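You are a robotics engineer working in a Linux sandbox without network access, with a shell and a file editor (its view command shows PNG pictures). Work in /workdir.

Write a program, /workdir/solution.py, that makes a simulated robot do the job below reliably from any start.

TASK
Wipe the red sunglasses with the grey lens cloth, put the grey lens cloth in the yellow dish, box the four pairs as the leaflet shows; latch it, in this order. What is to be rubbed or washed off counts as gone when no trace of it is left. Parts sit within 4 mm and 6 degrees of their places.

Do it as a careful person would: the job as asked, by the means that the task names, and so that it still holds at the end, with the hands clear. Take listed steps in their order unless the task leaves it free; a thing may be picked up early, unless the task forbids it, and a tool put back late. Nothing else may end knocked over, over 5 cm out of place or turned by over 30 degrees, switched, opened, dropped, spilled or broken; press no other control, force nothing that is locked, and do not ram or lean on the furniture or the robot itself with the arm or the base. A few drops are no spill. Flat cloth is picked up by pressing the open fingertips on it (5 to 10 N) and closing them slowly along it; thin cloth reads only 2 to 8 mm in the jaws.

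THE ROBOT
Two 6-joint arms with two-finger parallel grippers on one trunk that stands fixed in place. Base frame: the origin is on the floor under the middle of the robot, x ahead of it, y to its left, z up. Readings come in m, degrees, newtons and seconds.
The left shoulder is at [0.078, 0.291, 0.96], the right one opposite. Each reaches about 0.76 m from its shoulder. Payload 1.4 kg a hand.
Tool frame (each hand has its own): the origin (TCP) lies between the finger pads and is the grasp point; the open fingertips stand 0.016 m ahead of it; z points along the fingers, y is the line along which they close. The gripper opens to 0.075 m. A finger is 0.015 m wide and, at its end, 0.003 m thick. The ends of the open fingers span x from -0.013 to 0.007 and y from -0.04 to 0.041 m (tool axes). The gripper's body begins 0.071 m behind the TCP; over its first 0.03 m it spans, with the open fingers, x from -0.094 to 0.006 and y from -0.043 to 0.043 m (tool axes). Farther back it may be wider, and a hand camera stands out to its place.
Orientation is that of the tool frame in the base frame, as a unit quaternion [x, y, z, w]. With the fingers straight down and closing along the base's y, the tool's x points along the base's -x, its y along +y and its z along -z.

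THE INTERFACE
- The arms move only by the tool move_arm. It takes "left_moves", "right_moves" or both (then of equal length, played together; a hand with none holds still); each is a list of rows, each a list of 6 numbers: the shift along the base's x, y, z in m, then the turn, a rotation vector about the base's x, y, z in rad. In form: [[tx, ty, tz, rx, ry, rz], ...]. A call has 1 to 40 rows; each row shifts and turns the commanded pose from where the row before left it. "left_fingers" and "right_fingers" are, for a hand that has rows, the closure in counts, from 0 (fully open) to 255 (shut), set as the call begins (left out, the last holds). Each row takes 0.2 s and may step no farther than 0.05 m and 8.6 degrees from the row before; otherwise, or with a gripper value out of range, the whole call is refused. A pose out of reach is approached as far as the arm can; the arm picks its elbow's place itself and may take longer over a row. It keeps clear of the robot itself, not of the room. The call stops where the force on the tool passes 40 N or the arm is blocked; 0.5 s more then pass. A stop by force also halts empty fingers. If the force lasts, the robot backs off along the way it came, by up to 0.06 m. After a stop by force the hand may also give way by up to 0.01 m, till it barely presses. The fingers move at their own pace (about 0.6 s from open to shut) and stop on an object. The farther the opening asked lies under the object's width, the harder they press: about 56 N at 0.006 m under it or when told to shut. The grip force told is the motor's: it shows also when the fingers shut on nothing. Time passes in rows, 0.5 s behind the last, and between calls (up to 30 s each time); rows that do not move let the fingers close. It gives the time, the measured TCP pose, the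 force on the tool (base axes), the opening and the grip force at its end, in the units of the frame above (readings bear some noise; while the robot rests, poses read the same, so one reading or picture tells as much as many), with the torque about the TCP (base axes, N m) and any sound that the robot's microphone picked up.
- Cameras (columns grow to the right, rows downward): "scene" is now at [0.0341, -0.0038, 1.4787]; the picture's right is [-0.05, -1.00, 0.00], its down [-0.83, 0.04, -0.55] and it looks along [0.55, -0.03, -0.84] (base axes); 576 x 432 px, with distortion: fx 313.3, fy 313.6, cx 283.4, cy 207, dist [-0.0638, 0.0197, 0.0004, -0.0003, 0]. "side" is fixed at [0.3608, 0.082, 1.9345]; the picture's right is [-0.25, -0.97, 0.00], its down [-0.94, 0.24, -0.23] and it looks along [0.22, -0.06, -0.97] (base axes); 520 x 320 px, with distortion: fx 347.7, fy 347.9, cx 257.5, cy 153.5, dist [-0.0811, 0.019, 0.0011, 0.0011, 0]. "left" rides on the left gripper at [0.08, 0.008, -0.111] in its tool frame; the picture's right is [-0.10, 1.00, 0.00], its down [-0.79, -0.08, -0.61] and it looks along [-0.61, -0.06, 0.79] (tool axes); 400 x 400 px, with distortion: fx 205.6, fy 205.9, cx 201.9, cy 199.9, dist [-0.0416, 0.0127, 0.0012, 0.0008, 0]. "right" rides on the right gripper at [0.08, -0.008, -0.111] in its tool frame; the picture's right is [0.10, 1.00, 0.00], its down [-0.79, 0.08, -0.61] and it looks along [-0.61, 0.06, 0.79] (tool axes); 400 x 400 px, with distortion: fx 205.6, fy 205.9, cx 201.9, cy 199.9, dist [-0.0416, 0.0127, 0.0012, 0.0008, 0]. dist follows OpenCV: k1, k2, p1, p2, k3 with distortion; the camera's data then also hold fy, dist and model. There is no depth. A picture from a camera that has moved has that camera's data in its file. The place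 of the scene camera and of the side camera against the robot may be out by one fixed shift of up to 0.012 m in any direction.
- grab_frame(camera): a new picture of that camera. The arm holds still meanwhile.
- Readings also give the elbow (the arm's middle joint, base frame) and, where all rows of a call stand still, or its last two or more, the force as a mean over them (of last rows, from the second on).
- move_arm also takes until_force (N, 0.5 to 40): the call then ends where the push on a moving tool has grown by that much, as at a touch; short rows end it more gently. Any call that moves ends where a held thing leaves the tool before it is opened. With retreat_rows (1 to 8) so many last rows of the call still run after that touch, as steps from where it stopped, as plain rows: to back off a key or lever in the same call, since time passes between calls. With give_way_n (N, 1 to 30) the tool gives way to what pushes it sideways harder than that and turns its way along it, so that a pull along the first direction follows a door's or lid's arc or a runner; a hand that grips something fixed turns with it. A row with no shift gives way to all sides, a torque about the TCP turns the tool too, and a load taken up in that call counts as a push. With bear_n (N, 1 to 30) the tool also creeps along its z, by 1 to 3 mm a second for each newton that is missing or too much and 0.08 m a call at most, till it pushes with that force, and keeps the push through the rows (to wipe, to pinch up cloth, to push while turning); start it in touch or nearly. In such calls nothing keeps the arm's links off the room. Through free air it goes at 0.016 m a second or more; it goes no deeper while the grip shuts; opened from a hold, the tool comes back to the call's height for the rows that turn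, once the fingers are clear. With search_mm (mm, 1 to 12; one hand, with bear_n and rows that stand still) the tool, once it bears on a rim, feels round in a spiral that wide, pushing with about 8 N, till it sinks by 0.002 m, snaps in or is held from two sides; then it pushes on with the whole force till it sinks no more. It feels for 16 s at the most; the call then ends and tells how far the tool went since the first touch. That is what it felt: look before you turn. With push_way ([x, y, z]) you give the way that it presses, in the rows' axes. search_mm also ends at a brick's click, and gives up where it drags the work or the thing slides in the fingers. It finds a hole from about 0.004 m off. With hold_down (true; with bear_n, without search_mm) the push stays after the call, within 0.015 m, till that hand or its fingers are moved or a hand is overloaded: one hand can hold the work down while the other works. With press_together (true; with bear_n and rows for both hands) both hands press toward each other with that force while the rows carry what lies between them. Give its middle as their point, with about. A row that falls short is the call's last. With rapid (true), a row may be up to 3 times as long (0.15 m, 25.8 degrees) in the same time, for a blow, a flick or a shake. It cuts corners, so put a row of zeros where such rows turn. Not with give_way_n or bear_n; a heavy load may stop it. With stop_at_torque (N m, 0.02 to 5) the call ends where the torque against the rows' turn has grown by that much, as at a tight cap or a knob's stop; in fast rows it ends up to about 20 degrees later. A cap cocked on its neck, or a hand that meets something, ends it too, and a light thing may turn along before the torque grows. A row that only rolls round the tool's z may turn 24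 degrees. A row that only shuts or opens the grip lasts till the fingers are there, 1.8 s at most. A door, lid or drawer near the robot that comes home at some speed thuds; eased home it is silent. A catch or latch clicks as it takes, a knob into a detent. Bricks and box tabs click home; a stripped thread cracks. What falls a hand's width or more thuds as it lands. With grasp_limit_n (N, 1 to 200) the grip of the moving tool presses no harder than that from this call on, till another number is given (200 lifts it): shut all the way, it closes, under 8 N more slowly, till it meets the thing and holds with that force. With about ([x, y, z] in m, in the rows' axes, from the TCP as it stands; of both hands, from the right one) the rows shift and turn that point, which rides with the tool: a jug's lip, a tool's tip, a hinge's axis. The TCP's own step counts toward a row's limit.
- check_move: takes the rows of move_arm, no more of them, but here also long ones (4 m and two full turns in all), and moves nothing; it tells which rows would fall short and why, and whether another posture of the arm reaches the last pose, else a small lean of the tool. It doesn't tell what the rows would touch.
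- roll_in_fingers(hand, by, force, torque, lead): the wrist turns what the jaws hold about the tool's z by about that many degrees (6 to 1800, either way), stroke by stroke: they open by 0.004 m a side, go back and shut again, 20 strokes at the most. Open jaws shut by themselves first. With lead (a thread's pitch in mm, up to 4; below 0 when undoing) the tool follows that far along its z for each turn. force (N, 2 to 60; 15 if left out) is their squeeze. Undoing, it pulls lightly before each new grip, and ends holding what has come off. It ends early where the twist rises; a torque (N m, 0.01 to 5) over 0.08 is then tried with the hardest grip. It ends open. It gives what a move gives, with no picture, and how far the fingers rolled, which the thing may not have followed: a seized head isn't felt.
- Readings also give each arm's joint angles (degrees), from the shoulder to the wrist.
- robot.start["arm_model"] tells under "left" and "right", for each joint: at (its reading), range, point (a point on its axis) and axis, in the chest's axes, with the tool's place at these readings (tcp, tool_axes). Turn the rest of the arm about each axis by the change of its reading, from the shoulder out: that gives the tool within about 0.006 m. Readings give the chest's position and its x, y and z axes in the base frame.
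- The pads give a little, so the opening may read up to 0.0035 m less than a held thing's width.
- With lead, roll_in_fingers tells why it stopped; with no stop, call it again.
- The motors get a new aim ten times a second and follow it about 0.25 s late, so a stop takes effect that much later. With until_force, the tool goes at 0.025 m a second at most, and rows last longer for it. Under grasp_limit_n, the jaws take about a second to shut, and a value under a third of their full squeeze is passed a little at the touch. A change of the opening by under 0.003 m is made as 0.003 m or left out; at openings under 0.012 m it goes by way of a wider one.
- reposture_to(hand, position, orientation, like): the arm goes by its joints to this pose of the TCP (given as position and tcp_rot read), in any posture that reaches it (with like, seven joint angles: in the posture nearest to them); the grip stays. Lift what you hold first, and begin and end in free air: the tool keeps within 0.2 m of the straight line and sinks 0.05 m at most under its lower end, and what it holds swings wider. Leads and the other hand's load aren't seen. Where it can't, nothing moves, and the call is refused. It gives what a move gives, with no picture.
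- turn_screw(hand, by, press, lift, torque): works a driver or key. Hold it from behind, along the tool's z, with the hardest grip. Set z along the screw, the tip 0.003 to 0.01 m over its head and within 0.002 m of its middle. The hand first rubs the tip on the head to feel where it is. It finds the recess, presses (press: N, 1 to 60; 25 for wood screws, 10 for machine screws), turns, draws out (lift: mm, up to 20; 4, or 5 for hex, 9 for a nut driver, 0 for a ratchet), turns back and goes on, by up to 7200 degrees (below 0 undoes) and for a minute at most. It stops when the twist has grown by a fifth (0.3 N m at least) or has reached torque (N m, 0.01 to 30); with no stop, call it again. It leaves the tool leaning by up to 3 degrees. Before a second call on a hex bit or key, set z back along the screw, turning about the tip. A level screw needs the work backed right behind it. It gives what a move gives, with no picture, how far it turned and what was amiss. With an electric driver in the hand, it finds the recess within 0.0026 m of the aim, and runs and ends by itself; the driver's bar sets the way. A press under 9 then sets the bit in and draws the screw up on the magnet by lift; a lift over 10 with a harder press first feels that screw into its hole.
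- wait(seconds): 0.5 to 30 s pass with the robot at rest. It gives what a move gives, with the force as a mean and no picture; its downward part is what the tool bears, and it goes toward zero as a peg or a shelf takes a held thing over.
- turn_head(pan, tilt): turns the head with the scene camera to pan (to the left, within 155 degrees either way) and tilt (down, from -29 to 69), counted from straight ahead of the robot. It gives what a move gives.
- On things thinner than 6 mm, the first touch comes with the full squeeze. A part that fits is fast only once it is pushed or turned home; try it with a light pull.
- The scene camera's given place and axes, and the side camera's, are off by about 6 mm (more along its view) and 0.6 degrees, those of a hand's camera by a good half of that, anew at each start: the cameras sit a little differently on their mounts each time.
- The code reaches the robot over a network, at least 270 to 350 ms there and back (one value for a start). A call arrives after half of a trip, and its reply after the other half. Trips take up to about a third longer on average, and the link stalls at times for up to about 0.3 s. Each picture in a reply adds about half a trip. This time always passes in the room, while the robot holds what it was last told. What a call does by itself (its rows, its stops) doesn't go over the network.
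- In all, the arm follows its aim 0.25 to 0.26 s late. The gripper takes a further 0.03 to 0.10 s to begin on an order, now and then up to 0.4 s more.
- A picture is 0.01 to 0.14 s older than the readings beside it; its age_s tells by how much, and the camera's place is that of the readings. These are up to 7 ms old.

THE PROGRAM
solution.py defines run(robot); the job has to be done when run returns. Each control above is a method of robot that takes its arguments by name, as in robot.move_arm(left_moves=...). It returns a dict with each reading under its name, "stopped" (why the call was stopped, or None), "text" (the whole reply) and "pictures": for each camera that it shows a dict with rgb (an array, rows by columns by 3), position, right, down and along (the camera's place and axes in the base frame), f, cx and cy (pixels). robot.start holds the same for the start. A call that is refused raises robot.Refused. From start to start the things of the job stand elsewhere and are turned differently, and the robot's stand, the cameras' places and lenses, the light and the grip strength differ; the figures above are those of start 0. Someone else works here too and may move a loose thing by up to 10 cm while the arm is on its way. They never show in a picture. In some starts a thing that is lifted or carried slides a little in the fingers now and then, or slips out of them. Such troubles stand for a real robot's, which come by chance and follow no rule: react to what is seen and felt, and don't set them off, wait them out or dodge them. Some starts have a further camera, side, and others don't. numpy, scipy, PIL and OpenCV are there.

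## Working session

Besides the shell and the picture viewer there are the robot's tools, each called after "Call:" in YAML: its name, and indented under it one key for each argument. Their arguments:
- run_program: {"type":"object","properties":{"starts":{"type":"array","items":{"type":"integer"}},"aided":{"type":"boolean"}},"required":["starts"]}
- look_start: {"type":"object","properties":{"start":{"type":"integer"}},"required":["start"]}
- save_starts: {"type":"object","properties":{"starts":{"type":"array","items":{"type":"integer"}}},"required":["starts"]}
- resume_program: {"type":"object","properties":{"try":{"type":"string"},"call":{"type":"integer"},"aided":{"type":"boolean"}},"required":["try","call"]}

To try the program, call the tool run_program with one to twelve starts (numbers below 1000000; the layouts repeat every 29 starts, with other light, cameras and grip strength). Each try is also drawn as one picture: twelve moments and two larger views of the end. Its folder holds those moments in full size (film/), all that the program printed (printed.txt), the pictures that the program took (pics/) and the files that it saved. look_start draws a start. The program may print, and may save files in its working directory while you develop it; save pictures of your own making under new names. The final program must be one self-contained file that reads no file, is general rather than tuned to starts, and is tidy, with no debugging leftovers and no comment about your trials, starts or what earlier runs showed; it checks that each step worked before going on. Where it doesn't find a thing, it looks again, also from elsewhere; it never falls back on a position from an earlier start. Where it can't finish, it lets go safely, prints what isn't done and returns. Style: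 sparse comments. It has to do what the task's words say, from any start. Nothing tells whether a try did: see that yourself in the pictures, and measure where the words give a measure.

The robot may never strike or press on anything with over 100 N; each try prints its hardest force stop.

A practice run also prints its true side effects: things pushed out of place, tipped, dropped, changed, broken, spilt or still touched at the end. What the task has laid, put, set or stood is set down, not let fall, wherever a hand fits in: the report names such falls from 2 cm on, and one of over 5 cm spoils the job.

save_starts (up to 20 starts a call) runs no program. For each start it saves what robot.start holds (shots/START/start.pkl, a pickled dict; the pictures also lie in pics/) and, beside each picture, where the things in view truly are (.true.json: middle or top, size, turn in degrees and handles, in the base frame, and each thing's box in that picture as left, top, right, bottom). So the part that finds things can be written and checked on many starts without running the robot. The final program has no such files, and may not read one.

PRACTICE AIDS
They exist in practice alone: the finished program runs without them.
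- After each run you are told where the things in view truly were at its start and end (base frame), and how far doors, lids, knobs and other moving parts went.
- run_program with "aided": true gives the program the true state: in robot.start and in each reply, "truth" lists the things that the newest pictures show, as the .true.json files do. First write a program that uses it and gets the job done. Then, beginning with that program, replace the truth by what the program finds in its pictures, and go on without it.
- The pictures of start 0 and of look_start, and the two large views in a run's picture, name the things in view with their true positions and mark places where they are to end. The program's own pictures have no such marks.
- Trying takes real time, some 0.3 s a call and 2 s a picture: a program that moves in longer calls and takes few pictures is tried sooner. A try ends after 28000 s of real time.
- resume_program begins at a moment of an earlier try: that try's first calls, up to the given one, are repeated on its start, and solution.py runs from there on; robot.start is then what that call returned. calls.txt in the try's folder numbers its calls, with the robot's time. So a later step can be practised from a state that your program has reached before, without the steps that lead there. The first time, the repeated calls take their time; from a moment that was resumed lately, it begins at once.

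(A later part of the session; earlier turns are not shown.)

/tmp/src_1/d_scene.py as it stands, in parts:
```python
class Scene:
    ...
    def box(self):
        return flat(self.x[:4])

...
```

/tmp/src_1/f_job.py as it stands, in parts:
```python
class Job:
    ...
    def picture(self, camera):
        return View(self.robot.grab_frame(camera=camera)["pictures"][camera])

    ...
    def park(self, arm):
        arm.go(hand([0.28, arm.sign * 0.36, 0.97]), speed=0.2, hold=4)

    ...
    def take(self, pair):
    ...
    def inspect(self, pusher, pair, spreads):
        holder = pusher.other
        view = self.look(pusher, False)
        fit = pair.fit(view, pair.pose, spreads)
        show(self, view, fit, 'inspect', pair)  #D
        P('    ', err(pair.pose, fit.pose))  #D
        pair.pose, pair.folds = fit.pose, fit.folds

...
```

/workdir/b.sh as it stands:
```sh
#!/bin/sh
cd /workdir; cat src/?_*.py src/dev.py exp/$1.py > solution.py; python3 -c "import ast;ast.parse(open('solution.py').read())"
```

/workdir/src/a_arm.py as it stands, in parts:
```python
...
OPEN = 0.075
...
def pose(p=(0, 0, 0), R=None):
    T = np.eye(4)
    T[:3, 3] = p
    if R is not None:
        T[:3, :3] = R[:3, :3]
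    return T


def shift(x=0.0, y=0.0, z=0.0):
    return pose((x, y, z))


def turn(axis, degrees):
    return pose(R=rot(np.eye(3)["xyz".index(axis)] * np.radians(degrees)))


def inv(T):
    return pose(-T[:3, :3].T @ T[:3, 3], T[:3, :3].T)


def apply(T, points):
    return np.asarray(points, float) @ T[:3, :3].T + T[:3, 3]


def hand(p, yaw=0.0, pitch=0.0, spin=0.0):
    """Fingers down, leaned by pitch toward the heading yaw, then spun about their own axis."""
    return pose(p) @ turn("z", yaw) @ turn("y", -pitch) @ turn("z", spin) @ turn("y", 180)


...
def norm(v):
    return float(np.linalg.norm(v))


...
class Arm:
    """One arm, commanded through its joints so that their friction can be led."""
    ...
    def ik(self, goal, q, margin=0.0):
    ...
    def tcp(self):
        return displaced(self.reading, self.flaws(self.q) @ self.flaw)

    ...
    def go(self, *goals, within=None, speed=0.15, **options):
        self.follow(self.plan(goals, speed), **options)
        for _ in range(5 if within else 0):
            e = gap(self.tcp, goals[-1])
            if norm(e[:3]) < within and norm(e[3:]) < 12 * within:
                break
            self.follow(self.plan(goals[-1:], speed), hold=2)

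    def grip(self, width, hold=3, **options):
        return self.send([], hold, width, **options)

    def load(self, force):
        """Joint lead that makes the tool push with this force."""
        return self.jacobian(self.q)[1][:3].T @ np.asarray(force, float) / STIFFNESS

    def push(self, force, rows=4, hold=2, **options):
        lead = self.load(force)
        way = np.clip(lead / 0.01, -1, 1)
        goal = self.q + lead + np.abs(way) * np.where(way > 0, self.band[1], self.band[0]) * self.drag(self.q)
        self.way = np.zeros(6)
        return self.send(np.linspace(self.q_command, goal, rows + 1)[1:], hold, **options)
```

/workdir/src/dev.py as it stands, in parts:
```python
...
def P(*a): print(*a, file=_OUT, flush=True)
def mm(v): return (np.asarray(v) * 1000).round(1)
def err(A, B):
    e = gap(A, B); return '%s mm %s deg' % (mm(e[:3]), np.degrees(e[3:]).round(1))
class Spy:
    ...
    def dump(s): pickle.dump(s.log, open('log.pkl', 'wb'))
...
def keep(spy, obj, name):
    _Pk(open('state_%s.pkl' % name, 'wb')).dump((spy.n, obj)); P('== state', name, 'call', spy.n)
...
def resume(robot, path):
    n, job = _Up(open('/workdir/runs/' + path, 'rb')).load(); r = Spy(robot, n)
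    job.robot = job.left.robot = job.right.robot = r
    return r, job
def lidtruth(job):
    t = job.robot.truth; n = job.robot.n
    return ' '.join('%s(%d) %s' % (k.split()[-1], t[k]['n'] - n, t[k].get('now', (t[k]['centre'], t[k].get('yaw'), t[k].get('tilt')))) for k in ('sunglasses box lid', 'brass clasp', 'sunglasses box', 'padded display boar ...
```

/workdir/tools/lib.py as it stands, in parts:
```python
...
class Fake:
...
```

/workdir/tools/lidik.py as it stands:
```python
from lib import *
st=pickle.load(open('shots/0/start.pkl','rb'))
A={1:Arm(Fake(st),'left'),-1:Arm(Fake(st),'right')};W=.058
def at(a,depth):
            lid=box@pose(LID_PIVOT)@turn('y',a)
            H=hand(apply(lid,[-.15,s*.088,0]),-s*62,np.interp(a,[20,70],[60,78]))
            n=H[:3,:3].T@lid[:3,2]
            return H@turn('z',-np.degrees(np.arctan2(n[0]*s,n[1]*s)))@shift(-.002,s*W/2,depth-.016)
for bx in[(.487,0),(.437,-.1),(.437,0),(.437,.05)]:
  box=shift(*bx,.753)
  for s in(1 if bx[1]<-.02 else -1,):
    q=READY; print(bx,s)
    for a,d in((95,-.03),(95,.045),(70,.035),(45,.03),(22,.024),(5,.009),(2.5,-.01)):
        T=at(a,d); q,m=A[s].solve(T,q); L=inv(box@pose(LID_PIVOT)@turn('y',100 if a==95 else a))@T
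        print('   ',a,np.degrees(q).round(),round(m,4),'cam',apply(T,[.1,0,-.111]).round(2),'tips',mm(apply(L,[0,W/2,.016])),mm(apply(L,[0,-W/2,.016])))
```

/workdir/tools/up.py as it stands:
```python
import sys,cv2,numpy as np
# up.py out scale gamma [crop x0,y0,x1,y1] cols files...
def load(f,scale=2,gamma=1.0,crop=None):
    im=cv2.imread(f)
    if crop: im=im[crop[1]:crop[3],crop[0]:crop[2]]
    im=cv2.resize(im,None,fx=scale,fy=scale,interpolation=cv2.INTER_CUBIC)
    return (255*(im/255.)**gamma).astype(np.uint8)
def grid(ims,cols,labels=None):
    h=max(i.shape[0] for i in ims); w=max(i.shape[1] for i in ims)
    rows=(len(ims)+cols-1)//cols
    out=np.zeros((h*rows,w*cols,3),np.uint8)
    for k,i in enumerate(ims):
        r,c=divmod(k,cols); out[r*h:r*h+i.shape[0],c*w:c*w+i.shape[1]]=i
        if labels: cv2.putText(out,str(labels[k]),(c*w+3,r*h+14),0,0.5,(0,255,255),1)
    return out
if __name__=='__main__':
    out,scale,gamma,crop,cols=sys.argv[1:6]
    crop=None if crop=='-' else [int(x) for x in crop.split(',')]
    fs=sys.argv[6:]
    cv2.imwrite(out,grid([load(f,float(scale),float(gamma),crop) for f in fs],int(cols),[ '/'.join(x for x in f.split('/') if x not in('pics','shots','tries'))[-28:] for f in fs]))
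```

Call:
resume_program:
  try: "025_start13"
  call: 165
  aided: true

```text
start 13: the program ran to its end; ended at 463 s after 16 calls; force stops 0; side effects: co box is still touched; co lid is still touched; picture: runs/028_start13/film.png
truly, at the start (base frame, m): red sunglasses middle [0.426, 0.195, 0.776], turned -90.0 degrees; dish top [0.686, 0.219, 0.754], turned -90.0 degrees; green sunglasses middle [0.426, -0.195, 0.776], turned -90.0 degrees; orange sunglasses middle [0.423, 0.365, 0.775], turned -90.0 degrees; white sunglasses middle [0.426, -0.37, 0.776], turned -90.0 degrees; red sunglasses right temple middle [0.515, 0.27, 0.775], turned to 0.0 degrees (shut 88.0, open 0.0); orange sunglasses left temple middle [0.51, 0.301, 0.776], turned to 0.0 degrees (shut 84.0, open 0.0); red sunglasses left temple middle [0.515, 0.12, 0.775], turned to 0.0 degrees (shut 84.0, open 0.0); sunglasses box middle [0.487, 0.0, 0.769], turned -90.0 degrees; padded display board middle [0.487, 0.0, 0.751], turned -90.0 degrees; green sunglasses right temple middle [0.515, -0.12, 0.776], turned to 0.0 degrees (shut 88.0, open 0.0); orange sunglasses right temple middle [0.51, 0.429, 0.776], turned to 0.0 degrees (shut 88.0, open 0.0); brass clasp middle [0.63, 0.0, 0.991], turned to 90.0 degrees (shut 0.0, open 90.0); sunglasses box lid middle [0.623, 0.0, 0.877], turned to 100.0 degrees (shut 0.0, open 100.0); green sunglasses left temple middle [0.515, -0.27, 0.776], turned to 0.0 degrees (shut 84.0, open 0.0); white sunglasses right temple middle [0.515, -0.295, 0.775], turned to 0.0 degrees (shut 88.0, open 0.0)
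truly, at the end (base frame, m): red sunglasses middle [0.416, 0.0, 0.782], turned -90.0 degrees; dish top [0.686, 0.219, 0.754], turned -90.0 degrees; green sunglasses middle [0.554, 0.001, 0.782], turned -90.0 degrees; orange sunglasses middle [0.508, 0.002, 0.781], turned -89.0 degrees; white sunglasses middle [0.461, 0.003, 0.782], turned -90.0 degrees; red sunglasses right temple middle [0.423, -0.006, 0.781], turned to 88.5 degrees (shut 88.0, open 0.0); white sunglasses right temple middle [0.469, -0.003, 0.781], turned to 88.5 degrees (shut 88.0, open 0.0); red sunglasses left temple middle [0.43, 0.005, 0.781], turned to 83.5 degrees (shut 84.0, open 0.0); sunglasses box lid middle [0.49, 0.0, 0.815], turned to 4.9 degrees (shut 0.0, open 100.0); brass clasp middle [0.375, 0.0, 0.812], turned to 89.3 degrees (shut 0.0, open 90.0); white sunglasses left temple middle [0.476, 0.008, 0.781], turned to 83.5 degrees (shut 84.0, open 0.0); orange sunglasses right temple middle [0.513, -0.015, 0.782], turned to 88.5 degrees (shut 88.0, open 0.0); sunglasses box middle [0.487, 0.0, 0.769], turned -90.0 degrees; padded display board middle [0.487, 0.0, 0.751], turned -90.0 degrees; orange sunglasses left temple middle [0.52, 0.018, 0.782], turned to 83.3 degrees (shut 84.0, open 0.0); green sunglasses right temple middle [0.562, -0.005, 0.782], turned to 88.5 degrees (shut 88.0, open 0.0)
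truly, parts that move: red sunglasses right temple turns from 88 (shut) to 0 (open) degrees: 0 at the start, 0 to 88.5 on the way, 88.5 at the end; orange sunglasses left temple turns from 84 (shut) to 0 (open) degrees: 0 at the start, 0 to 83.4 on the way, 83.3 at the end; red sunglasses left temple turns from 84 (shut) to 0 (open) degrees: 0 at the start, 0 to 83.5 on the way, 83.5 at the end; green sunglasses right temple turns from 88 (shut) to 0 (open) degrees: 0 at the start, 0 to 88.5 on the way, 88.5 at the end; orange sunglasses right temple turns from 88 (shut) to 0 (open) degrees: 0 at the start, 0 to 88.5 on the way, 88.5 at the end; brass clasp turns from 0 (shut) to 90 (open) degrees: 90 at the start, 89.3 to 90 on the way, 89.3 at the end; sunglasses box lid turns from 0 (shut) to 100 (open) degrees: 100 at the start, 4.9 to 100 on the way, 4.9 at the end; green sunglasses left temple turns from 84 (shut) to 0 (open) degrees: 0 at the start, 0 to 83.5 on the way, 83.5 at the end
```

```bash
cd /workdir && cat runs/028_start13/out.txt
```

```text
75 [ 2.6 -4.5 -4.2] mm [-0.4  0.7 -1.1] deg [ 5.3  0.1 -0.9] [ 12.  37. 101. -27.  43. -39.] lid(0) 86.6 clasp(0) 90.0 box(0) ([0.487, 0.0, 0.769], -90.0, 0) board(0) ([0.487, 0.0, 0.751], -90.0, 0)
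60 [ 1.1 -0.5  1.8] mm [ 0.2 -0.4 -0.1] deg [ 4.4  0.6 -2.7] [ 15.  29. 114. -30.  45. -57.] lid(0) 68.7 clasp(0) 90.0 box(0) ([0.487, 0.0, 0.769], -90.0, 0) board(0) ([0.487, 0.0, 0.751], -90.0, 0)
45 [-3.3 -1.2 -2.9] mm [-0.2  0.7  0.1] deg [ 4.2  1.2 -3.7] [ 18.  23. 125. -27.  49. -74.] lid(0) 43.1 clasp(0) 89.5 box(0) ([0.487, 0.0, 0.769], -90.0, 0) board(-2) ([0.487, 0.0, 0.751], -90.0, 0)
22 [-2.9 -1.2 -4.3] mm [-0.   1.2  0.2] deg [ 0.4 -0.9  1.6] [ 22.  23. 134. -28.  55. -95.] lid(0) 22.6 clasp(0) 89.4 box(0) ([0.487, 0.0, 0.769], -90.0, 0) board(0) ([0.487, 0.0, 0.751], -90.0, 0)
12 [-3.7 -1.6 -5.4] mm [-0.7  1.2 -0.2] deg [ 0.5 -0.6  1.4] [  23.   26.  139.  -35.   57. -103.] lid(0) 13.0 clasp(0) 89.4 box(0) ([0.487, 0.0, 0.769], -90.0, 0) board(0) ([0.487, 0.0, 0.751], -90.0, 0)
4 [-3.9 -1.1 -4. ] mm [-0.3  0.9 -0. ] deg [ 0.3 -0.4  1.7] [  23.   30.  142.  -43.   56. -111.] lid(0) 4.9 clasp(0) 89.4 box(0) ([0.487, 0.0, 0.769], -90.0, 0) board(0) ([0.487, 0.0, 0.751], -90.0, 0)
Traceback (most recent call last):
  File "solution.py", line 932, in run
    A.go(at(1.5,.002),displaced(at(1.5,0),[0,s*.02,0,0,0,0]),speed=.015,learn=False); J.picture(A.side); J.picture('scene');P(lidtruth(J))
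    ~~~~^^^^^^^^^^^^^^^^^^^^^^^^^^^^^^^^^^^^^^^^^^^^^^^^^^^^^^^^^^^^^^^^^^^^^^^^^^^^
  File "solution.py", line 217, in go
    self.follow(self.plan(goals, speed), **options)
                ~~~~~~~~~^^^^^^^^^^^^^^
  File "solution.py", line 213, in plan
    raise Failed("the %s hand can't reach %s" % (self.side, goal[:3, 3].round(2)))
<run_path>.Failed: the right hand can't reach [ 0.44 -0.11  0.83]
```

```bash
cd /workdir && sed -i 's/-s\*62,/-s*np.interp(a,[0,40],[54,62]),/' exp/t4.py tools/lidik.py && python3 tools/lidik.py | grep -E "^\(| 2.5 "; ./b.sh t4
```

```text
(0.487, 0) -1
    2.5 [  25.   27.  150.  -53.   64. -104.] 0.0 cam [ 0.45 -0.23  0.88] tips [-156.8  -93.9    4.8] [-140.3  -71.6   55.7]
(0.437, -0.1) 1
    2.5 [ 47.  29. 146. -55.  83. -91.] 0.0 cam [0.4  0.13 0.88] tips [-140.3   71.6   55.7] [-156.8   93.9    4.8]
(0.437, 0) -1
    2.5 [  30.   23.  160.  -61.   69. -101.] 0.0 cam [ 0.4  -0.23  0.88] tips [-156.8  -93.9    4.8] [-140.3  -71.6   55.7]
(0.437, 0.05) -1
    2.5 [ 39.  26. 154. -59.  77. -95.] 0.0 cam [ 0.4  -0.18  0.88] tips [-156.8  -93.9    4.8] [-140.3  -71.6   55.7]
```

Call:
resume_program:
  try: "025_start13"
  call: 165
  aided: true

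```text
start 13: the program ran to its end; ended at 481 s after 23 calls; force stops 0; side effects: none; picture: runs/029_start13/film.png
truly, at the start (base frame, m): red sunglasses middle [0.426, 0.195, 0.776], turned -90.0 degrees; dish top [0.686, 0.219, 0.754], turned -90.0 degrees; green sunglasses middle [0.426, -0.195, 0.776], turned -90.0 degrees; orange sunglasses middle [0.423, 0.365, 0.775], turned -90.0 degrees; white sunglasses middle [0.426, -0.37, 0.776], turned -90.0 degrees; red sunglasses right temple middle [0.515, 0.27, 0.775], turned to 0.0 degrees (shut 88.0, open 0.0); orange sunglasses left temple middle [0.51, 0.301, 0.776], turned to 0.0 degrees (shut 84.0, open 0.0); red sunglasses left temple middle [0.515, 0.12, 0.775], turned to 0.0 degrees (shut 84.0, open 0.0); sunglasses box middle [0.487, 0.0, 0.769], turned -90.0 degrees; padded display board middle [0.487, 0.0, 0.751], turned -90.0 degrees; green sunglasses right temple middle [0.515, -0.12, 0.776], turned to 0.0 degrees (shut 88.0, open 0.0); orange sunglasses right temple middle [0.51, 0.429, 0.776], turned to 0.0 degrees (shut 88.0, open 0.0); brass clasp middle [0.63, 0.0, 0.991], turned to 90.0 degrees (shut 0.0, open 90.0); sunglasses box lid middle [0.623, 0.0, 0.877], turned to 100.0 degrees (shut 0.0, open 100.0); green sunglasses left temple middle [0.515, -0.27, 0.776], turned to 0.0 degrees (shut 84.0, open 0.0); white sunglasses right temple middle [0.515, -0.295, 0.775], turned to 0.0 degrees (shut 88.0, open 0.0)
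truly, at the end (base frame, m): red sunglasses middle [0.415, 0.0, 0.782], turned -90.0 degrees; dish top [0.686, 0.219, 0.754], turned -90.0 degrees; green sunglasses middle [0.554, 0.0, 0.782], turned -90.0 degrees; orange sunglasses middle [0.508, 0.002, 0.781], turned -89.0 degrees; white sunglasses middle [0.461, 0.003, 0.782], turned -90.0 degrees; brass clasp middle [0.373, 0.0, 0.793], turned to 88.6 degrees (shut 0.0, open 90.0); red sunglasses right temple middle [0.423, -0.006, 0.781], turned to 88.5 degrees (shut 88.0, open 0.0); red sunglasses left temple middle [0.43, 0.005, 0.781], turned to 83.5 degrees (shut 84.0, open 0.0); white sunglasses right temple middle [0.469, -0.003, 0.781], turned to 88.5 degrees (shut 88.0, open 0.0); sunglasses box lid middle [0.487, 0.0, 0.807], turned to -0.0 degrees (shut 0.0, open 100.0); white sunglasses left temple middle [0.476, 0.008, 0.781], turned to 83.5 degrees (shut 84.0, open 0.0); sunglasses box middle [0.487, 0.0, 0.769], turned -90.0 degrees; padded display board middle [0.487, 0.0, 0.751], turned -90.0 degrees; orange sunglasses right temple middle [0.513, -0.015, 0.782], turned to 88.5 degrees (shut 88.0, open 0.0); orange sunglasses left temple middle [0.52, 0.018, 0.782], turned to 83.3 degrees (shut 84.0, open 0.0); green sunglasses right temple middle [0.562, -0.005, 0.782], turned to 88.5 degrees (shut 88.0, open 0.0)
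truly, parts that move: red sunglasses right temple turns from 88 (shut) to 0 (open) degrees: 0 at the start, 0 to 88.5 on the way, 88.5 at the end; orange sunglasses left temple turns from 84 (shut) to 0 (open) degrees: 0 at the start, 0 to 83.4 on the way, 83.3 at the end; red sunglasses left temple turns from 84 (shut) to 0 (open) degrees: 0 at the start, 0 to 83.5 on the way, 83.5 at the end; green sunglasses right temple turns from 88 (shut) to 0 (open) degrees: 0 at the start, 0 to 88.5 on the way, 88.5 at the end; orange sunglasses right temple turns from 88 (shut) to 0 (open) degrees: 0 at the start, 0 to 88.5 on the way, 88.5 at the end; brass clasp turns from 0 (shut) to 90 (open) degrees: 90 at the start, 88.6 to 90 on the way, 88.6 at the end; sunglasses box lid turns from 0 (shut) to 100 (open) degrees: 100 at the start, -0 to 100 on the way, -0 at the end; green sunglasses left temple turns from 84 (shut) to 0 (open) degrees: 0 at the start, 0 to 83.5 on the way, 83.5 at the end
```

```bash
cd /workdir && cat runs/029_start13/out.txt; python3 tools/up.py /tmp/a.png 1.5 0.7 - 2 runs/029_start13/p*_right.png
```

```text
75 [ 2.7 -4.1 -4.2] mm [-0.1  0.7 -1.2] deg [ 5.2  0.1 -0.8] [ 12.  37. 101. -27.  43. -38.] lid(0) 86.7 clasp(0) 90.0 box(0) ([0.487, 0.0, 0.769], -90.0, 0) board(0) ([0.487, 0.0, 0.751], -90.0, 0)
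60 [0.4 0.2 1. ] mm [ 0.1 -0.3  0.1] deg [ 4.5  0.6 -2.7] [ 15.  29. 114. -29.  45. -57.] lid(0) 68.3 clasp(0) 90.0 box(0) ([0.487, 0.0, 0.769], -90.0, 0) board(0) ([0.487, 0.0, 0.751], -90.0, 0)
45 [-1.9  0.1 -0.3] mm [-0.1  0.4  0.1] deg [ 5.1  1.5 -3.5] [ 18.  23. 124. -27.  49. -73.] lid(0) 44.2 clasp(0) 89.6 box(0) ([0.487, 0.0, 0.769], -90.0, 0) board(-2) ([0.487, 0.0, 0.751], -90.0, 0)
22 [-3.5 -1.1 -5.2] mm [-0.3  1.2  0.3] deg [ 0.4 -0.7  1.4] [ 23.  23. 136. -31.  59. -92.] lid(0) 22.3 clasp(0) 89.6 box(0) ([0.487, 0.0, 0.769], -90.0, 0) board(0) ([0.487, 0.0, 0.751], -90.0, 0)
12 [-5.9 -1.6 -6.8] mm [-0.5  2.1  0.2] deg [ 0.3 -0.7  1.4] [ 25.  26. 141. -39.  62. -99.] lid(0) 12.6 clasp(0) 89.6 box(0) ([0.487, 0.0, 0.769], -90.0, 0) board(0) ([0.487, 0.0, 0.751], -90.0, 0)
4 [-3.9 -1.  -3.8] mm [-0.4  1.2  0.2] deg [0.6 0.  1. ] [  26.   30.  144.  -47.   65. -104.] lid(0) 6.2 clasp(0) 89.5 box(0) ([0.487, 0.0, 0.769], -90.0, 0) board(0) ([0.487, 0.0, 0.751], -90.0, 0)
   ! 182 move_arm None heard: thud
lid(0) -0.0 clasp(0) 88.6 box(0) ([0.487, 0.0, 0.769], -90.0, 0) board(0) ([0.487, 0.0, 0.751], -90.0, 0)
== state shut call 186
```

View /tmp/a.png

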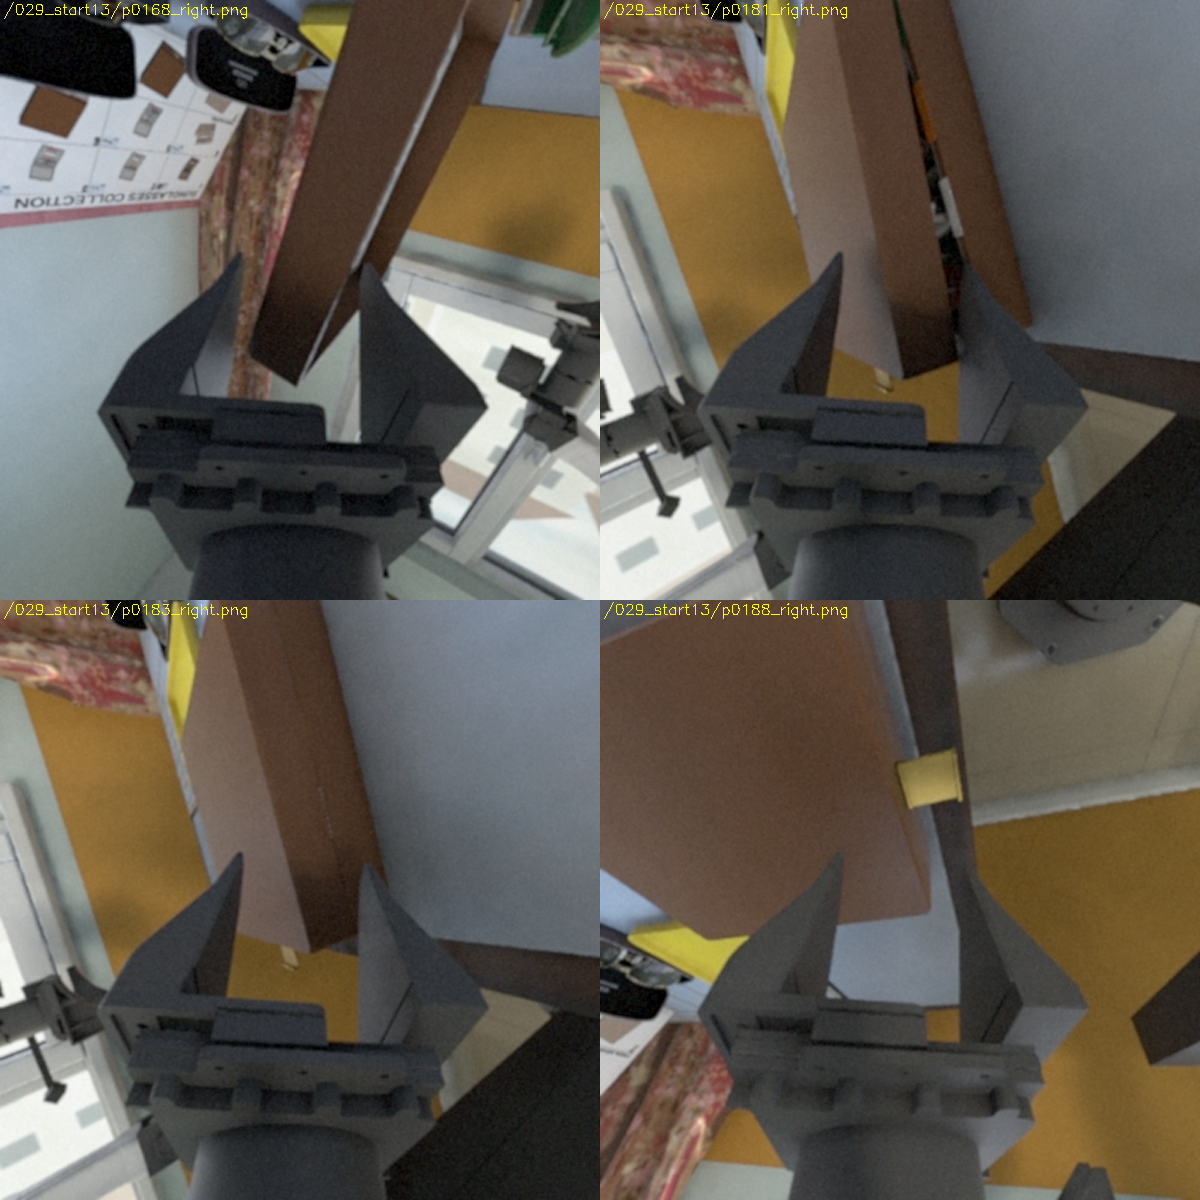

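```bash
cd /workdir && cat > exp/t5.py <<'E'
def run(robot):
    r,J=resume(robot,'029_start13/state_shut.pkl')
    try:
        A,B=J.left,J.right; box=J.scene.box
        def at(a,rad=.025,off=.004):
            p=apply(box@shift(-.0974,0,.0402)@turn('y',a),[-off,0,-rad])
            return hand(p,0,22,-90)@shift(-.002,0,-.014)
        A.go(shift(z=.05)@at(90),width=0,hold=5); J.picture('left')
        A.go(shift(z=.008)@at(90),within=.002,speed=.05)
        for a in(70,45,25,12,0):
            A.go(at(a),speed=.03,learn=False); J.picture('scene'); P(a,err(at(a),A.tcp),A.force,np.degrees(A.q).round(),lidtruth(J))
        J.picture('left')
        B.go(box@hand([0,-.03,.12],80,22),width=0); B.go(box@hand([0,-.03,.075],80,22),speed=.05); B.push([0,0,-15]); P(B.force,mm((inv(box)@B.tcp)[:3,3]))
        keep(r,J,'held')
        for f in(2,4,7,10):
            A.push([f,0,0]); J.picture('left'); P(f,err(at(0),A.tcp),A.force,B.force,lidtruth(J))
        A.go(shift(-.02,0,.02)@at(0),speed=.05); B.go(box@hand([0,-.03,.12],80,22)); J.park(B)
        A.go(box@hand([-.13,.0,.12],0,10),width=OPEN,hold=5); J.picture('left'); J.picture('scene'); P(lidtruth(J))
    except Exception: P(traceback.format_exc())
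    finally: r.dump()
E
./b.sh t5
```

```text
(no output)
```

Call:
resume_program:
  try: "029_start13"
  call: 186
  aided: true

```text
start 13: the program ran to its end; ended at 539 s after 33 calls; force stops 0; side effects: none; picture: runs/030_start13/film.png
truly, at the start (base frame, m): red sunglasses middle [0.426, 0.195, 0.776], turned -90.0 degrees; dish top [0.686, 0.219, 0.754], turned -90.0 degrees; green sunglasses middle [0.426, -0.195, 0.776], turned -90.0 degrees; orange sunglasses middle [0.423, 0.365, 0.775], turned -90.0 degrees; white sunglasses middle [0.426, -0.37, 0.776], turned -90.0 degrees; red sunglasses right temple middle [0.515, 0.27, 0.775], turned to 0.0 degrees (shut 88.0, open 0.0); orange sunglasses left temple middle [0.51, 0.301, 0.776], turned to 0.0 degrees (shut 84.0, open 0.0); red sunglasses left temple middle [0.515, 0.12, 0.775], turned to 0.0 degrees (shut 84.0, open 0.0); sunglasses box middle [0.487, 0.0, 0.769], turned -90.0 degrees; padded display board middle [0.487, 0.0, 0.751], turned -90.0 degrees; green sunglasses right temple middle [0.515, -0.12, 0.776], turned to 0.0 degrees (shut 88.0, open 0.0); orange sunglasses right temple middle [0.51, 0.429, 0.776], turned to 0.0 degrees (shut 88.0, open 0.0); brass clasp middle [0.63, 0.0, 0.991], turned to 90.0 degrees (shut 0.0, open 90.0); sunglasses box lid middle [0.623, 0.0, 0.877], turned to 100.0 degrees (shut 0.0, open 100.0); green sunglasses left temple middle [0.515, -0.27, 0.776], turned to 0.0 degrees (shut 84.0, open 0.0); white sunglasses right temple middle [0.515, -0.295, 0.775], turned to 0.0 degrees (shut 88.0, open 0.0)
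truly, at the end (base frame, m): red sunglasses middle [0.479, -0.008, 0.782], turned -86.0 degrees; dish top [0.686, 0.219, 0.754], turned -90.0 degrees; green sunglasses middle [0.618, 0.003, 0.782], turned -86.0 degrees; orange sunglasses middle [0.572, 0.001, 0.781], turned -85.0 degrees; white sunglasses middle [0.525, -0.002, 0.782], turned -86.0 degrees; brass clasp middle [0.453, -0.01, 0.778], turned to 0.0 degrees (shut 0.0, open 90.0); padded display board middle [0.487, 0.0, 0.751], turned -90.0 degrees; sunglasses box lid middle [0.551, -0.002, 0.807], turned to -0.0 degrees (shut 0.0, open 100.0); sunglasses box middle [0.551, -0.002, 0.769], turned -86.0 degrees; green sunglasses right temple middle [0.626, -0.002, 0.782], turned to 88.5 degrees (shut 88.0, open 0.0); green sunglasses left temple middle [0.632, 0.009, 0.782], turned to 83.5 degrees (shut 84.0, open 0.0); yellow dish middle [0.686, 0.219, 0.759], turned -90.0 degrees; spray cap middle [0.725, -0.259, 0.848], turned -110.0 degrees
truly, parts that move: red sunglasses right temple turns from 88 (shut) to 0 (open) degrees: 0 at the start, 0 to 88.5 on the way, 88.5 at the end; orange sunglasses left temple turns from 84 (shut) to 0 (open) degrees: 0 at the start, 0 to 83.4 on the way, 83.3 at the end; red sunglasses left temple turns from 84 (shut) to 0 (open) degrees: 0 at the start, 0 to 83.5 on the way, 83.5 at the end; green sunglasses right temple turns from 88 (shut) to 0 (open) degrees: 0 at the start, 0 to 88.5 on the way, 88.5 at the end; orange sunglasses right temple turns from 88 (shut) to 0 (open) degrees: 0 at the start, 0 to 88.5 on the way, 88.5 at the end; brass clasp turns from 0 (shut) to 90 (open) degrees: 90 at the start, -0 to 90 on the way, 0 at the end; sunglasses box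 lid turns from 0 (shut) to 100 (open) degrees: 100 at the start, -0 to 100 on the way, -0 at the end; green sunglasses left temple turns from 84 (shut) to 0 (open) degrees: 0 at the start, 0 to 83.5 on the way, 83.5 at the end
```

```bash
cd /workdir && cat runs/030_start13/out.txt; python3 tools/up.py /tmp/a.png 1.2 0.7 - 3 $(ls runs/030_start13/p*_left.png | sed -n '1,3p;5,7p')
```

```text
70 [-1.  -0.1 -0.1] mm [ 0.2  0.1 -0.1] deg [ 0.2 -0.7  2. ] [ 56.  39.  96.  31. 106. -35.] lid(0) -0.0 clasp(0) 69.1 box(0) ([0.487, 0.0, 0.769], -90.0, 0) board(0) ([0.487, 0.0, 0.751], -90.0, 0)
45 [-0.5  0.4 -0.6] mm [ 0.2 -0.  -0.1] deg [-3.2  3.5  2.6] [ 55.  41.  96.  30. 106. -35.] lid(0) -0.0 clasp(0) 45.0 box(0) ([0.487, 0.0, 0.769], -90.0, 0) board(0) ([0.487, 0.0, 0.751], -90.0, 0)
25 [ 0.1 -0.2  0.2] mm [-0.1 -0.   0.4] deg [-3.1  4.5  2. ] [ 54.  42.  95.  29. 106. -36.] lid(0) -0.0 clasp(0) 27.4 box(0) ([0.487, 0.0, 0.769], -90.0, 0) board(0) ([0.487, 0.0, 0.751], -90.0, 0)
12 [ 0.3  0.1 -0.2] mm [-0.1 -0.1 -0. ] deg [-3.5  4.1  1.1] [ 54.  43.  95.  28. 105. -37.] lid(0) -0.0 clasp(0) 14.8 box(0) ([0.487, 0.0, 0.769], -90.0, 0) board(0) ([0.487, 0.0, 0.751], -90.0, 0)
0 [ 1.5 -2.  -0.1] mm [-0.3 -0.3 -0.2] deg [-2.7  3.3  1. ] [ 53.  44.  94.  28. 105. -37.] lid(0) -0.0 clasp(0) 2.1 box(0) ([0.487, 0.0, 0.769], -90.0, 0) board(0) ([0.487, 0.0, 0.751], -90.0, 0)
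   ! 203 move_arm None right hand out of reach, approached as far as the arm can: row 10 (row 10: the arm would meet the other arm; short by 0.024 m and 5.0 degrees)
[ 2.6  0.7 -0.9] [-179.9 -306.3  104.9]
== state held call 205
2 [ 3.5 -2.2  1.7] mm [-0.4 -0.6 -0.1] deg [-1.8  0.3 -0.5] [ 2.9  0.6 -1.3] lid(0) -0.0 clasp(0) -0.0 box(0) ([0.487, 0.0, 0.769], -90.0, 0) board(0) ([0.487, 0.0, 0.751], -90.0, 0)
4 [10.9 -3.3  5.7] mm [-0.9 -2.1  0.4] deg [-3.5  1.5 -2.5] [ 3.1  0.9 -0.1] lid(0) 0.0 clasp(0) -0.0 box(0) ([0.495, 0.0, 0.769], -90.0, 0) board(0) ([0.487, 0.0, 0.751], -90.0, 0)
7 [34.7 -7.7 17. ] mm [-2.6 -7.5  1.7] deg [-2.3  1.3 -2.8] [ 2.8  1.  -1.1] lid(0) 0.0 clasp(0) -0.0 box(0) ([0.519, -0.001, 0.769], -88.0, 0) board(0) ([0.487, 0.0, 0.751], -90.0, 0)
10 [ 69.  -12.7  39.4] mm [ -5.4 -15.4   3.8] deg [-1.5 -0.5 -2.5] [ 2.   0.2 -1. ] lid(0) 0.5 clasp(0) -0.0 box(0) ([0.551, -0.002, 0.769], -86.0, 0) board(0) ([0.487, 0.0, 0.751], -90.0, 0)
lid(0) -0.0 clasp(0) 0.0 box(0) ([0.551, -0.002, 0.769], -86.0, 0) board(0) ([0.487, 0.0, 0.751], -90.0, 0)
```

View /tmp/a.png

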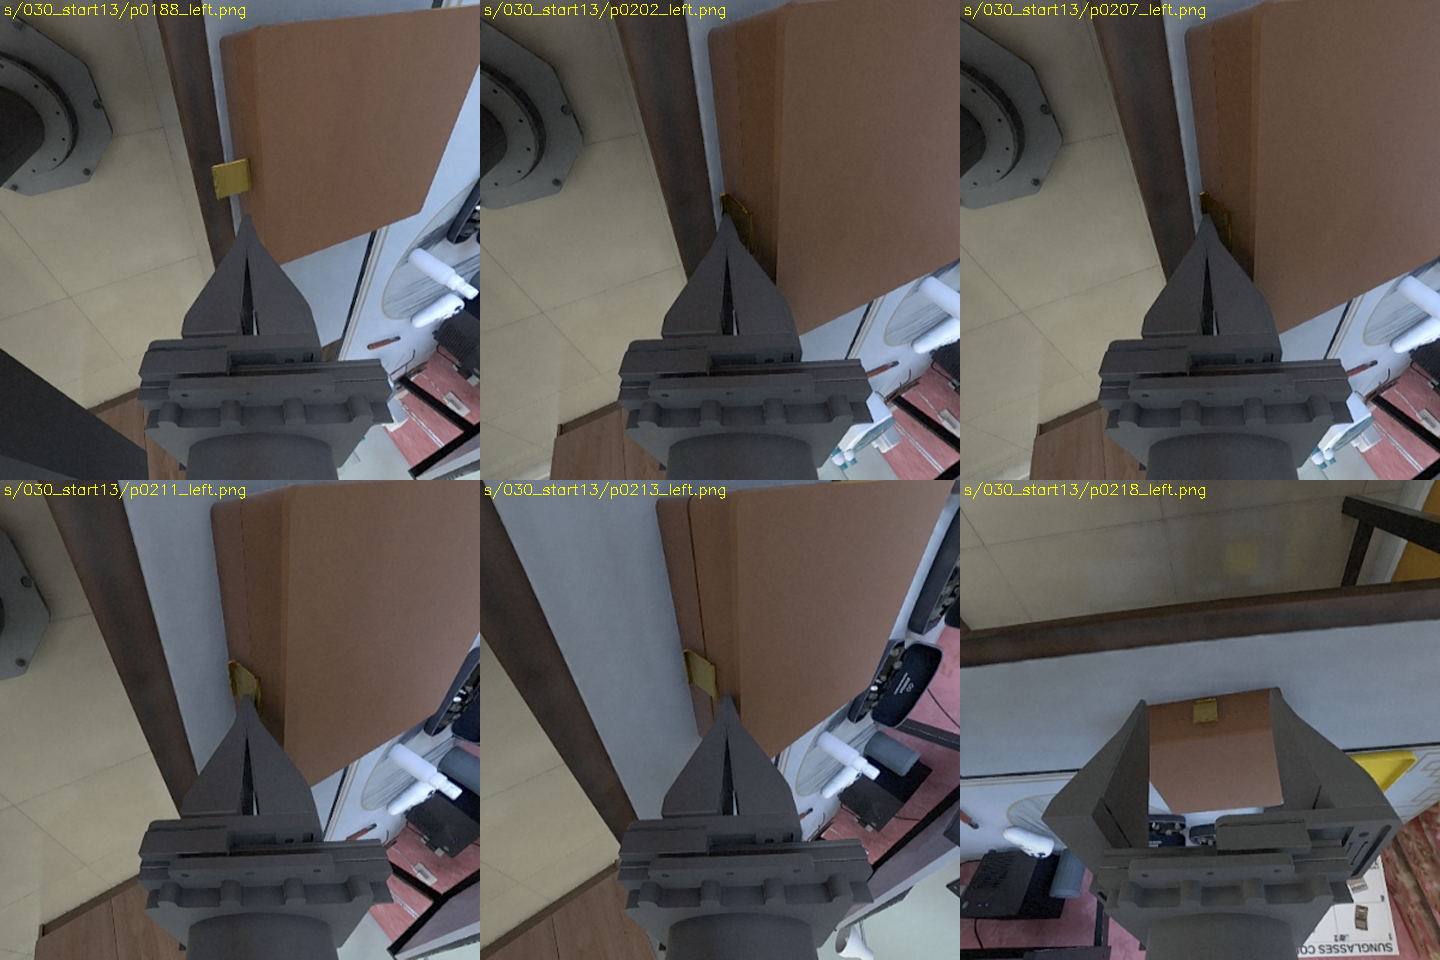

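```bash
cd /workdir
cat > tools/meet2.py <<'E'
from lib import *
import itertools
st=pickle.load(open('shots/0/start.pkl','rb'))
A={1:Arm(Fake(st),'left'),-1:Arm(Fake(st),'right')}
lo=np.array([-140,-70,15,-88,5,-118]);hi=np.array([160,110,172,88,175,118])
def sol(a,T):
    q,m=a.ik(T,np.radians([30,10,110,-20,50,0])); d=np.degrees(q); return d.round().astype(int),round(np.minimum(d-lo,hi-d).min() if m<1e-3 else -50)
s=1;res=[]
for x0,y0,z0,yaw,pitch,spin in itertools.product((.32,.36),(-.02,0.03),(.98,1.04),(70,80,90),(55,65),(75,90)):
    H=hand([x0,y0,z0],-s*yaw,pitch,s*spin); G=H@inv(hand([-.0085,s*.006,.037],-s*90,30))
    q,m=sol(A[s],H)
    if m<12: continue
    r=[]
    for p in[(-.01,.07,.02),(-.01,-.07,.02),(-.09,0,.02)]:
        r.append(sol(A[-s],G@shift(*p)@turn('y',-90)@hand([0,0,0],20,10)))
    res.append((min([m]+[k[1] for k in r]),x0,y0,z0,yaw,pitch,spin,q,*[k[0] for k in r],(-G[:3,0]).round(2),G[:3,2].round(2)))
for r in sorted(res,key=lambda r:-r[0])[:14]: print(*r)
E
python3 tools/meet2.py
```

```text
44 0.32 -0.02 0.98 80 55 75 [ 33   6 118  12  54  44] [ 50 -13 126  22  70 -28] [ 27   5 111  29  55 -48] [ 30 -13 113  44  57 -45] [-0.16 -0.59  0.79] [0.37 0.71 0.6 ]
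43 0.32 0.03 0.98 80 55 75 [ 26   1 122  17  48  36] [ 56  -4 119  19  75 -23] [ 34  10 107  25  59 -41] [ 39  -8 109  39  63 -37] [-0.16 -0.59  0.79] [0.37 0.71 0.6 ]
43 0.36 -0.02 0.98 80 55 75 [ 30  13 109  16  51  41] [ 44  -6 120  23  66 -32] [ 24  13 102  32  54 -51] [ 26  -5 105  45  55 -48] [-0.16 -0.59  0.79] [0.37 0.71 0.6 ]
42 0.32 0.03 0.98 70 55 75 [ 28  -5 129   9  56  47] [ 52  -4 118  24  65 -34] [ 33  16  98  34  53 -52] [ 35  -2 103  46  54 -50] [-0.05 -0.61  0.79] [0.24 0.76 0.6 ]
42 0.36 0.03 0.98 80 55 75 [ 23   9 113  21  47  33] [ 50   2 113  21  70 -27] [ 30  17  97  29  57 -44] [ 34  -1 102  40  60 -41] [-0.16 -0.59  0.79] [0.37 0.71 0.6 ]
41 0.32 -0.02 0.98 90 55 75 [ 32  11 110  22  46  33] [ 55 -12 126  19  81 -17] [ 28  -1 118  22  62 -38] [ 35 -19 117  38  67 -31] [-0.26 -0.55  0.79] [0.48 0.64 0.6 ]
39 0.36 -0.02 0.98 90 55 75 [ 29  19 100  27  44  29] [ 48  -6 121  19  76 -22] [ 25   7 110  24  60 -40] [ 30 -11 111  38  64 -35] [-0.26 -0.55  0.79] [0.48 0.64 0.6 ]
39 0.36 0.03 0.98 70 55 75 [ 24   3 121  11  54  45] [ 47   2 112  26  61 -39] [ 30  24  87  39  52 -55] [ 31   5  94  49  52 -54] [-0.05 -0.61  0.79] [0.24 0.76 0.6 ]
37 0.32 0.03 0.98 90 55 75 [ 25   7 113  28  42  24] [ 60  -2 118  17  85 -14] [ 35   4 114  19  67 -31] [ 44 -12 113  34  73 -25] [-0.26 -0.55  0.79] [0.48 0.64 0.6 ]
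37 0.32 0.03 1.04 90 55 75 [ 25   5 102  42  42  24] [ 60  -3 105  31  85 -14] [ 35   3 102  33  67 -31] [ 44 -10  97  47  73 -25] [-0.26 -0.55  0.79] [0.48 0.64 0.6 ]
36 0.32 -0.02 1.04 90 55 75 [32  9 99 35 46 33] [ 55 -12 113  33  81 -17] [ 28  -2 106  36  62 -38] [ 35 -16 102  52  67 -31] [-0.26 -0.55  0.79] [0.48 0.64 0.6 ]
36 0.32 0.03 0.98 80 65 75 [ 23   0 131  -1  41  42] [ 59   2 110  31  82 -25] [ 37  12  98  37  69 -44] [ 45  -2  98  49  73 -37] [-0.18 -0.45  0.88] [0.35 0.8  0.48]
36 0.32 0.03 0.98 90 55 90 [ 24   8 115  27  41  37] [ 52   2 108  31  66 -19] [ 32  16  99  36  54 -38] [ 35   2  97  51  56 -35] [-0.   -0.57  0.82] [0.5  0.71 0.5 ]
36 0.32 0.03 1.04 80 55 75 [ 26  -2 111  31  48  36] [ 56  -5 106  33  75 -23] [ 34   8  94  39  59 -41] [ 39  -6  93  52  63 -37] [-0.16 -0.59  0.79] [0.37 0.71 0.6 ]
```

```bash
cd /workdir && cat > exp/t6.py <<'E'
def run(robot):
    r,J=resume(robot,'024_start13/state_surveyed.pkl')
    try:
        L,R=J.left,J.right; box=J.scene.box
        for A in J.arms: A.band=np.radians([[-0.35, -1.5, -1.5, -1.4, -1.0, -0.8], [0.4, 1.1, 0.8, 1.4, 1.0, 0.8]])
        p=apply(box,[.215,-.165,.009]); d=p[:2]-R.points[0,:2]
        H=hand(p,np.degrees(np.arctan2(d[1],d[0])),max(30,(norm(d)-.485)*245))
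        R.go(shift(-.05,0,.1)@H,shift(z=.025)@H,width=.024,within=.003); J.picture('right')
        R.go(H,speed=.05); R.push([0,0,-5]); P(err(H,R.tcp),R.force)
        R.grip(.013,hold=1); R.grip(0,hold=3); P(R.width)
        R.go(shift(-.01,0,.11)@H,speed=.05); P(R.width)
        R.go(hand([.42,-.25,1.03],20,25)); P(R.width)
        red=J.pairs['red']; J.take(red)
        L.go(hand([.38,.13,.98],-85,40,25),hand([.34,.03,1.0],-80,68,85),hold=5)
        red.pose=L.tcp@red.in_hand
        def over(y,z,h,pitch=18): return red.pose@shift(-.008-h,y,z)@turn('y',-90)@hand([0,0,0],0,pitch)@shift(-.002,0,-.014)
        R.go(over(0,.02,.12),over(0,.04,.06),hold=5)
        J.inspect(R,red,[.005]*3+[.05]*5)
        keep(r,J,'met')
        for k in((0,.05,.03,0),(0,.05,.03,-15),(.04,.05,.03,-15),(-.04,.05,.03,-15)):
            R.go(over(*k),hold=5); J.inspect(R,red,[.003]*3+[.03]*5); P(R.width)
        J.picture('scene')
    except Exception: P(traceback.format_exc())
    finally: r.dump()
E
./b.sh t6
```

```text
(no output)
```

Call:
resume_program:
  try: "024_start13"
  call: 16
  aided: true

```text
start 13: the program ran to its end; ended at 63 s after 11 calls; force stops 0; side effects: grey cloth is still touched; picture: runs/031_start13/film.png
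truly, at the start (base frame, m): red sunglasses middle [0.426, 0.195, 0.776], turned -90.0 degrees; dish top [0.686, 0.219, 0.754], turned -90.0 degrees; green sunglasses middle [0.426, -0.195, 0.776], turned -90.0 degrees; orange sunglasses middle [0.423, 0.365, 0.775], turned -90.0 degrees; white sunglasses middle [0.426, -0.37, 0.776], turned -90.0 degrees; red sunglasses right temple middle [0.515, 0.27, 0.775], turned to 0.0 degrees (shut 88.0, open 0.0); orange sunglasses left temple middle [0.51, 0.301, 0.776], turned to 0.0 degrees (shut 84.0, open 0.0); red sunglasses left temple middle [0.515, 0.12, 0.775], turned to 0.0 degrees (shut 84.0, open 0.0); sunglasses box middle [0.487, 0.0, 0.769], turned -90.0 degrees; padded display board middle [0.487, 0.0, 0.751], turned -90.0 degrees; green sunglasses right temple middle [0.515, -0.12, 0.776], turned to 0.0 degrees (shut 88.0, open 0.0); orange sunglasses right temple middle [0.51, 0.429, 0.776], turned to 0.0 degrees (shut 88.0, open 0.0); brass clasp middle [0.63, 0.0, 0.991], turned to 90.0 degrees (shut 0.0, open 90.0); sunglasses box lid middle [0.623, 0.0, 0.877], turned to 100.0 degrees (shut 0.0, open 100.0); green sunglasses left temple middle [0.515, -0.27, 0.776], turned to 0.0 degrees (shut 84.0, open 0.0); white sunglasses right temple middle [0.515, -0.295, 0.775], turned to 0.0 degrees (shut 88.0, open 0.0)
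truly, at the end (base frame, m): red sunglasses middle [0.426, 0.195, 0.776], turned -90.0 degrees; dish top [0.686, 0.219, 0.754], turned -90.0 degrees; green sunglasses middle [0.426, -0.195, 0.776], turned -90.0 degrees; orange sunglasses middle [0.423, 0.365, 0.775], turned -90.0 degrees; white sunglasses middle [0.426, -0.37, 0.776], turned -90.0 degrees; spray bottle middle [0.725, -0.259, 0.791], turned -110.0 degrees; spray pump middle [0.725, -0.259, 0.799], turned -110.0 degrees; blue glasses case middle [0.833, -0.174, 0.76], turned -98.0 degrees; spray cap middle [0.725, -0.259, 0.848], turned -110.0 degrees; spray button middle [0.725, -0.259, 0.851], slid to -0.0 (shut 0.0, open 0.004); grey sunglasses middle [0.839, -0.175, 0.766], turned -99.0 degrees; blue glasses case lid middle [0.885, -0.181, 0.798], turned to 100.0 degrees (shut 0.0, open 100.0); green sunglasses right temple middle [0.515, -0.12, 0.776], turned to 0.0 degrees (shut 88.0, open 0.0); sunglasses box lid middle [0.623, 0.0, 0.877], turned to 100.0 degrees (shut 0.0, open 100.0); green sunglasses left temple middle [0.515, -0.27, 0.776], turned to 0.0 degrees (shut 84.0, open 0.0); white sunglasses right temple middle [0.515, -0.295, 0.775], turned to 0.0 degrees (shut 88.0, open 0.0)
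truly, parts that move: red sunglasses right temple turns from 88 (shut) to 0 (open) degrees: 0 at the start, 0 to 0 on the way, 0 at the end; orange sunglasses left temple turns from 84 (shut) to 0 (open) degrees: 0 at the start, 0 to 0 on the way, 0 at the end; red sunglasses left temple turns from 84 (shut) to 0 (open) degrees: 0 at the start, 0 to 0 on the way, 0 at the end; green sunglasses right temple turns from 88 (shut) to 0 (open) degrees: 0 at the start, 0 to 0 on the way, 0 at the end; orange sunglasses right temple turns from 88 (shut) to 0 (open) degrees: 0 at the start, 0 to 0 on the way, 0 at the end; brass clasp turns from 0 (shut) to 90 (open) degrees: 90 at the start, 90 to 90 on the way, 90 at the end; sunglasses box lid turns from 0 (shut) to 100 (open) degrees: 100 at the start, 100 to 100 on the way, 100 at the end; green sunglasses left temple turns from 84 (shut) to 0 (open) degrees: 0 at the start, 0 to 0 on the way, 0 at the end
```

```bash
cd /workdir && cat runs/031_start13/out.txt; python3 tools/up.py /tmp/a.png 1.2 0.7 - 3 runs/031_start13/p*_right.png
```

```text
[8.  3.3 4.5] mm [ 0.7 -2.3  0.2] deg [-2.6 -0.6 10.6]
0.0015
Traceback (most recent call last):
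  File "solution.py", line 927, in run
    R.go(shift(-.01,0,.11)@H,speed=.05); P(R.width)
    ~~~~^^^^^^^^^^^^^^^^^^^^^^^^^^^^^^^
  File "solution.py", line 217, in go
    self.follow(self.plan(goals, speed), **options)
                ~~~~~~~~~^^^^^^^^^^^^^^
  File "solution.py", line 213, in plan
    raise Failed("the %s hand can't reach %s" % (self.side, goal[:3, 3].round(2)))
<run_path>.Failed: the right hand can't reach [ 0.69 -0.17  0.88]
```

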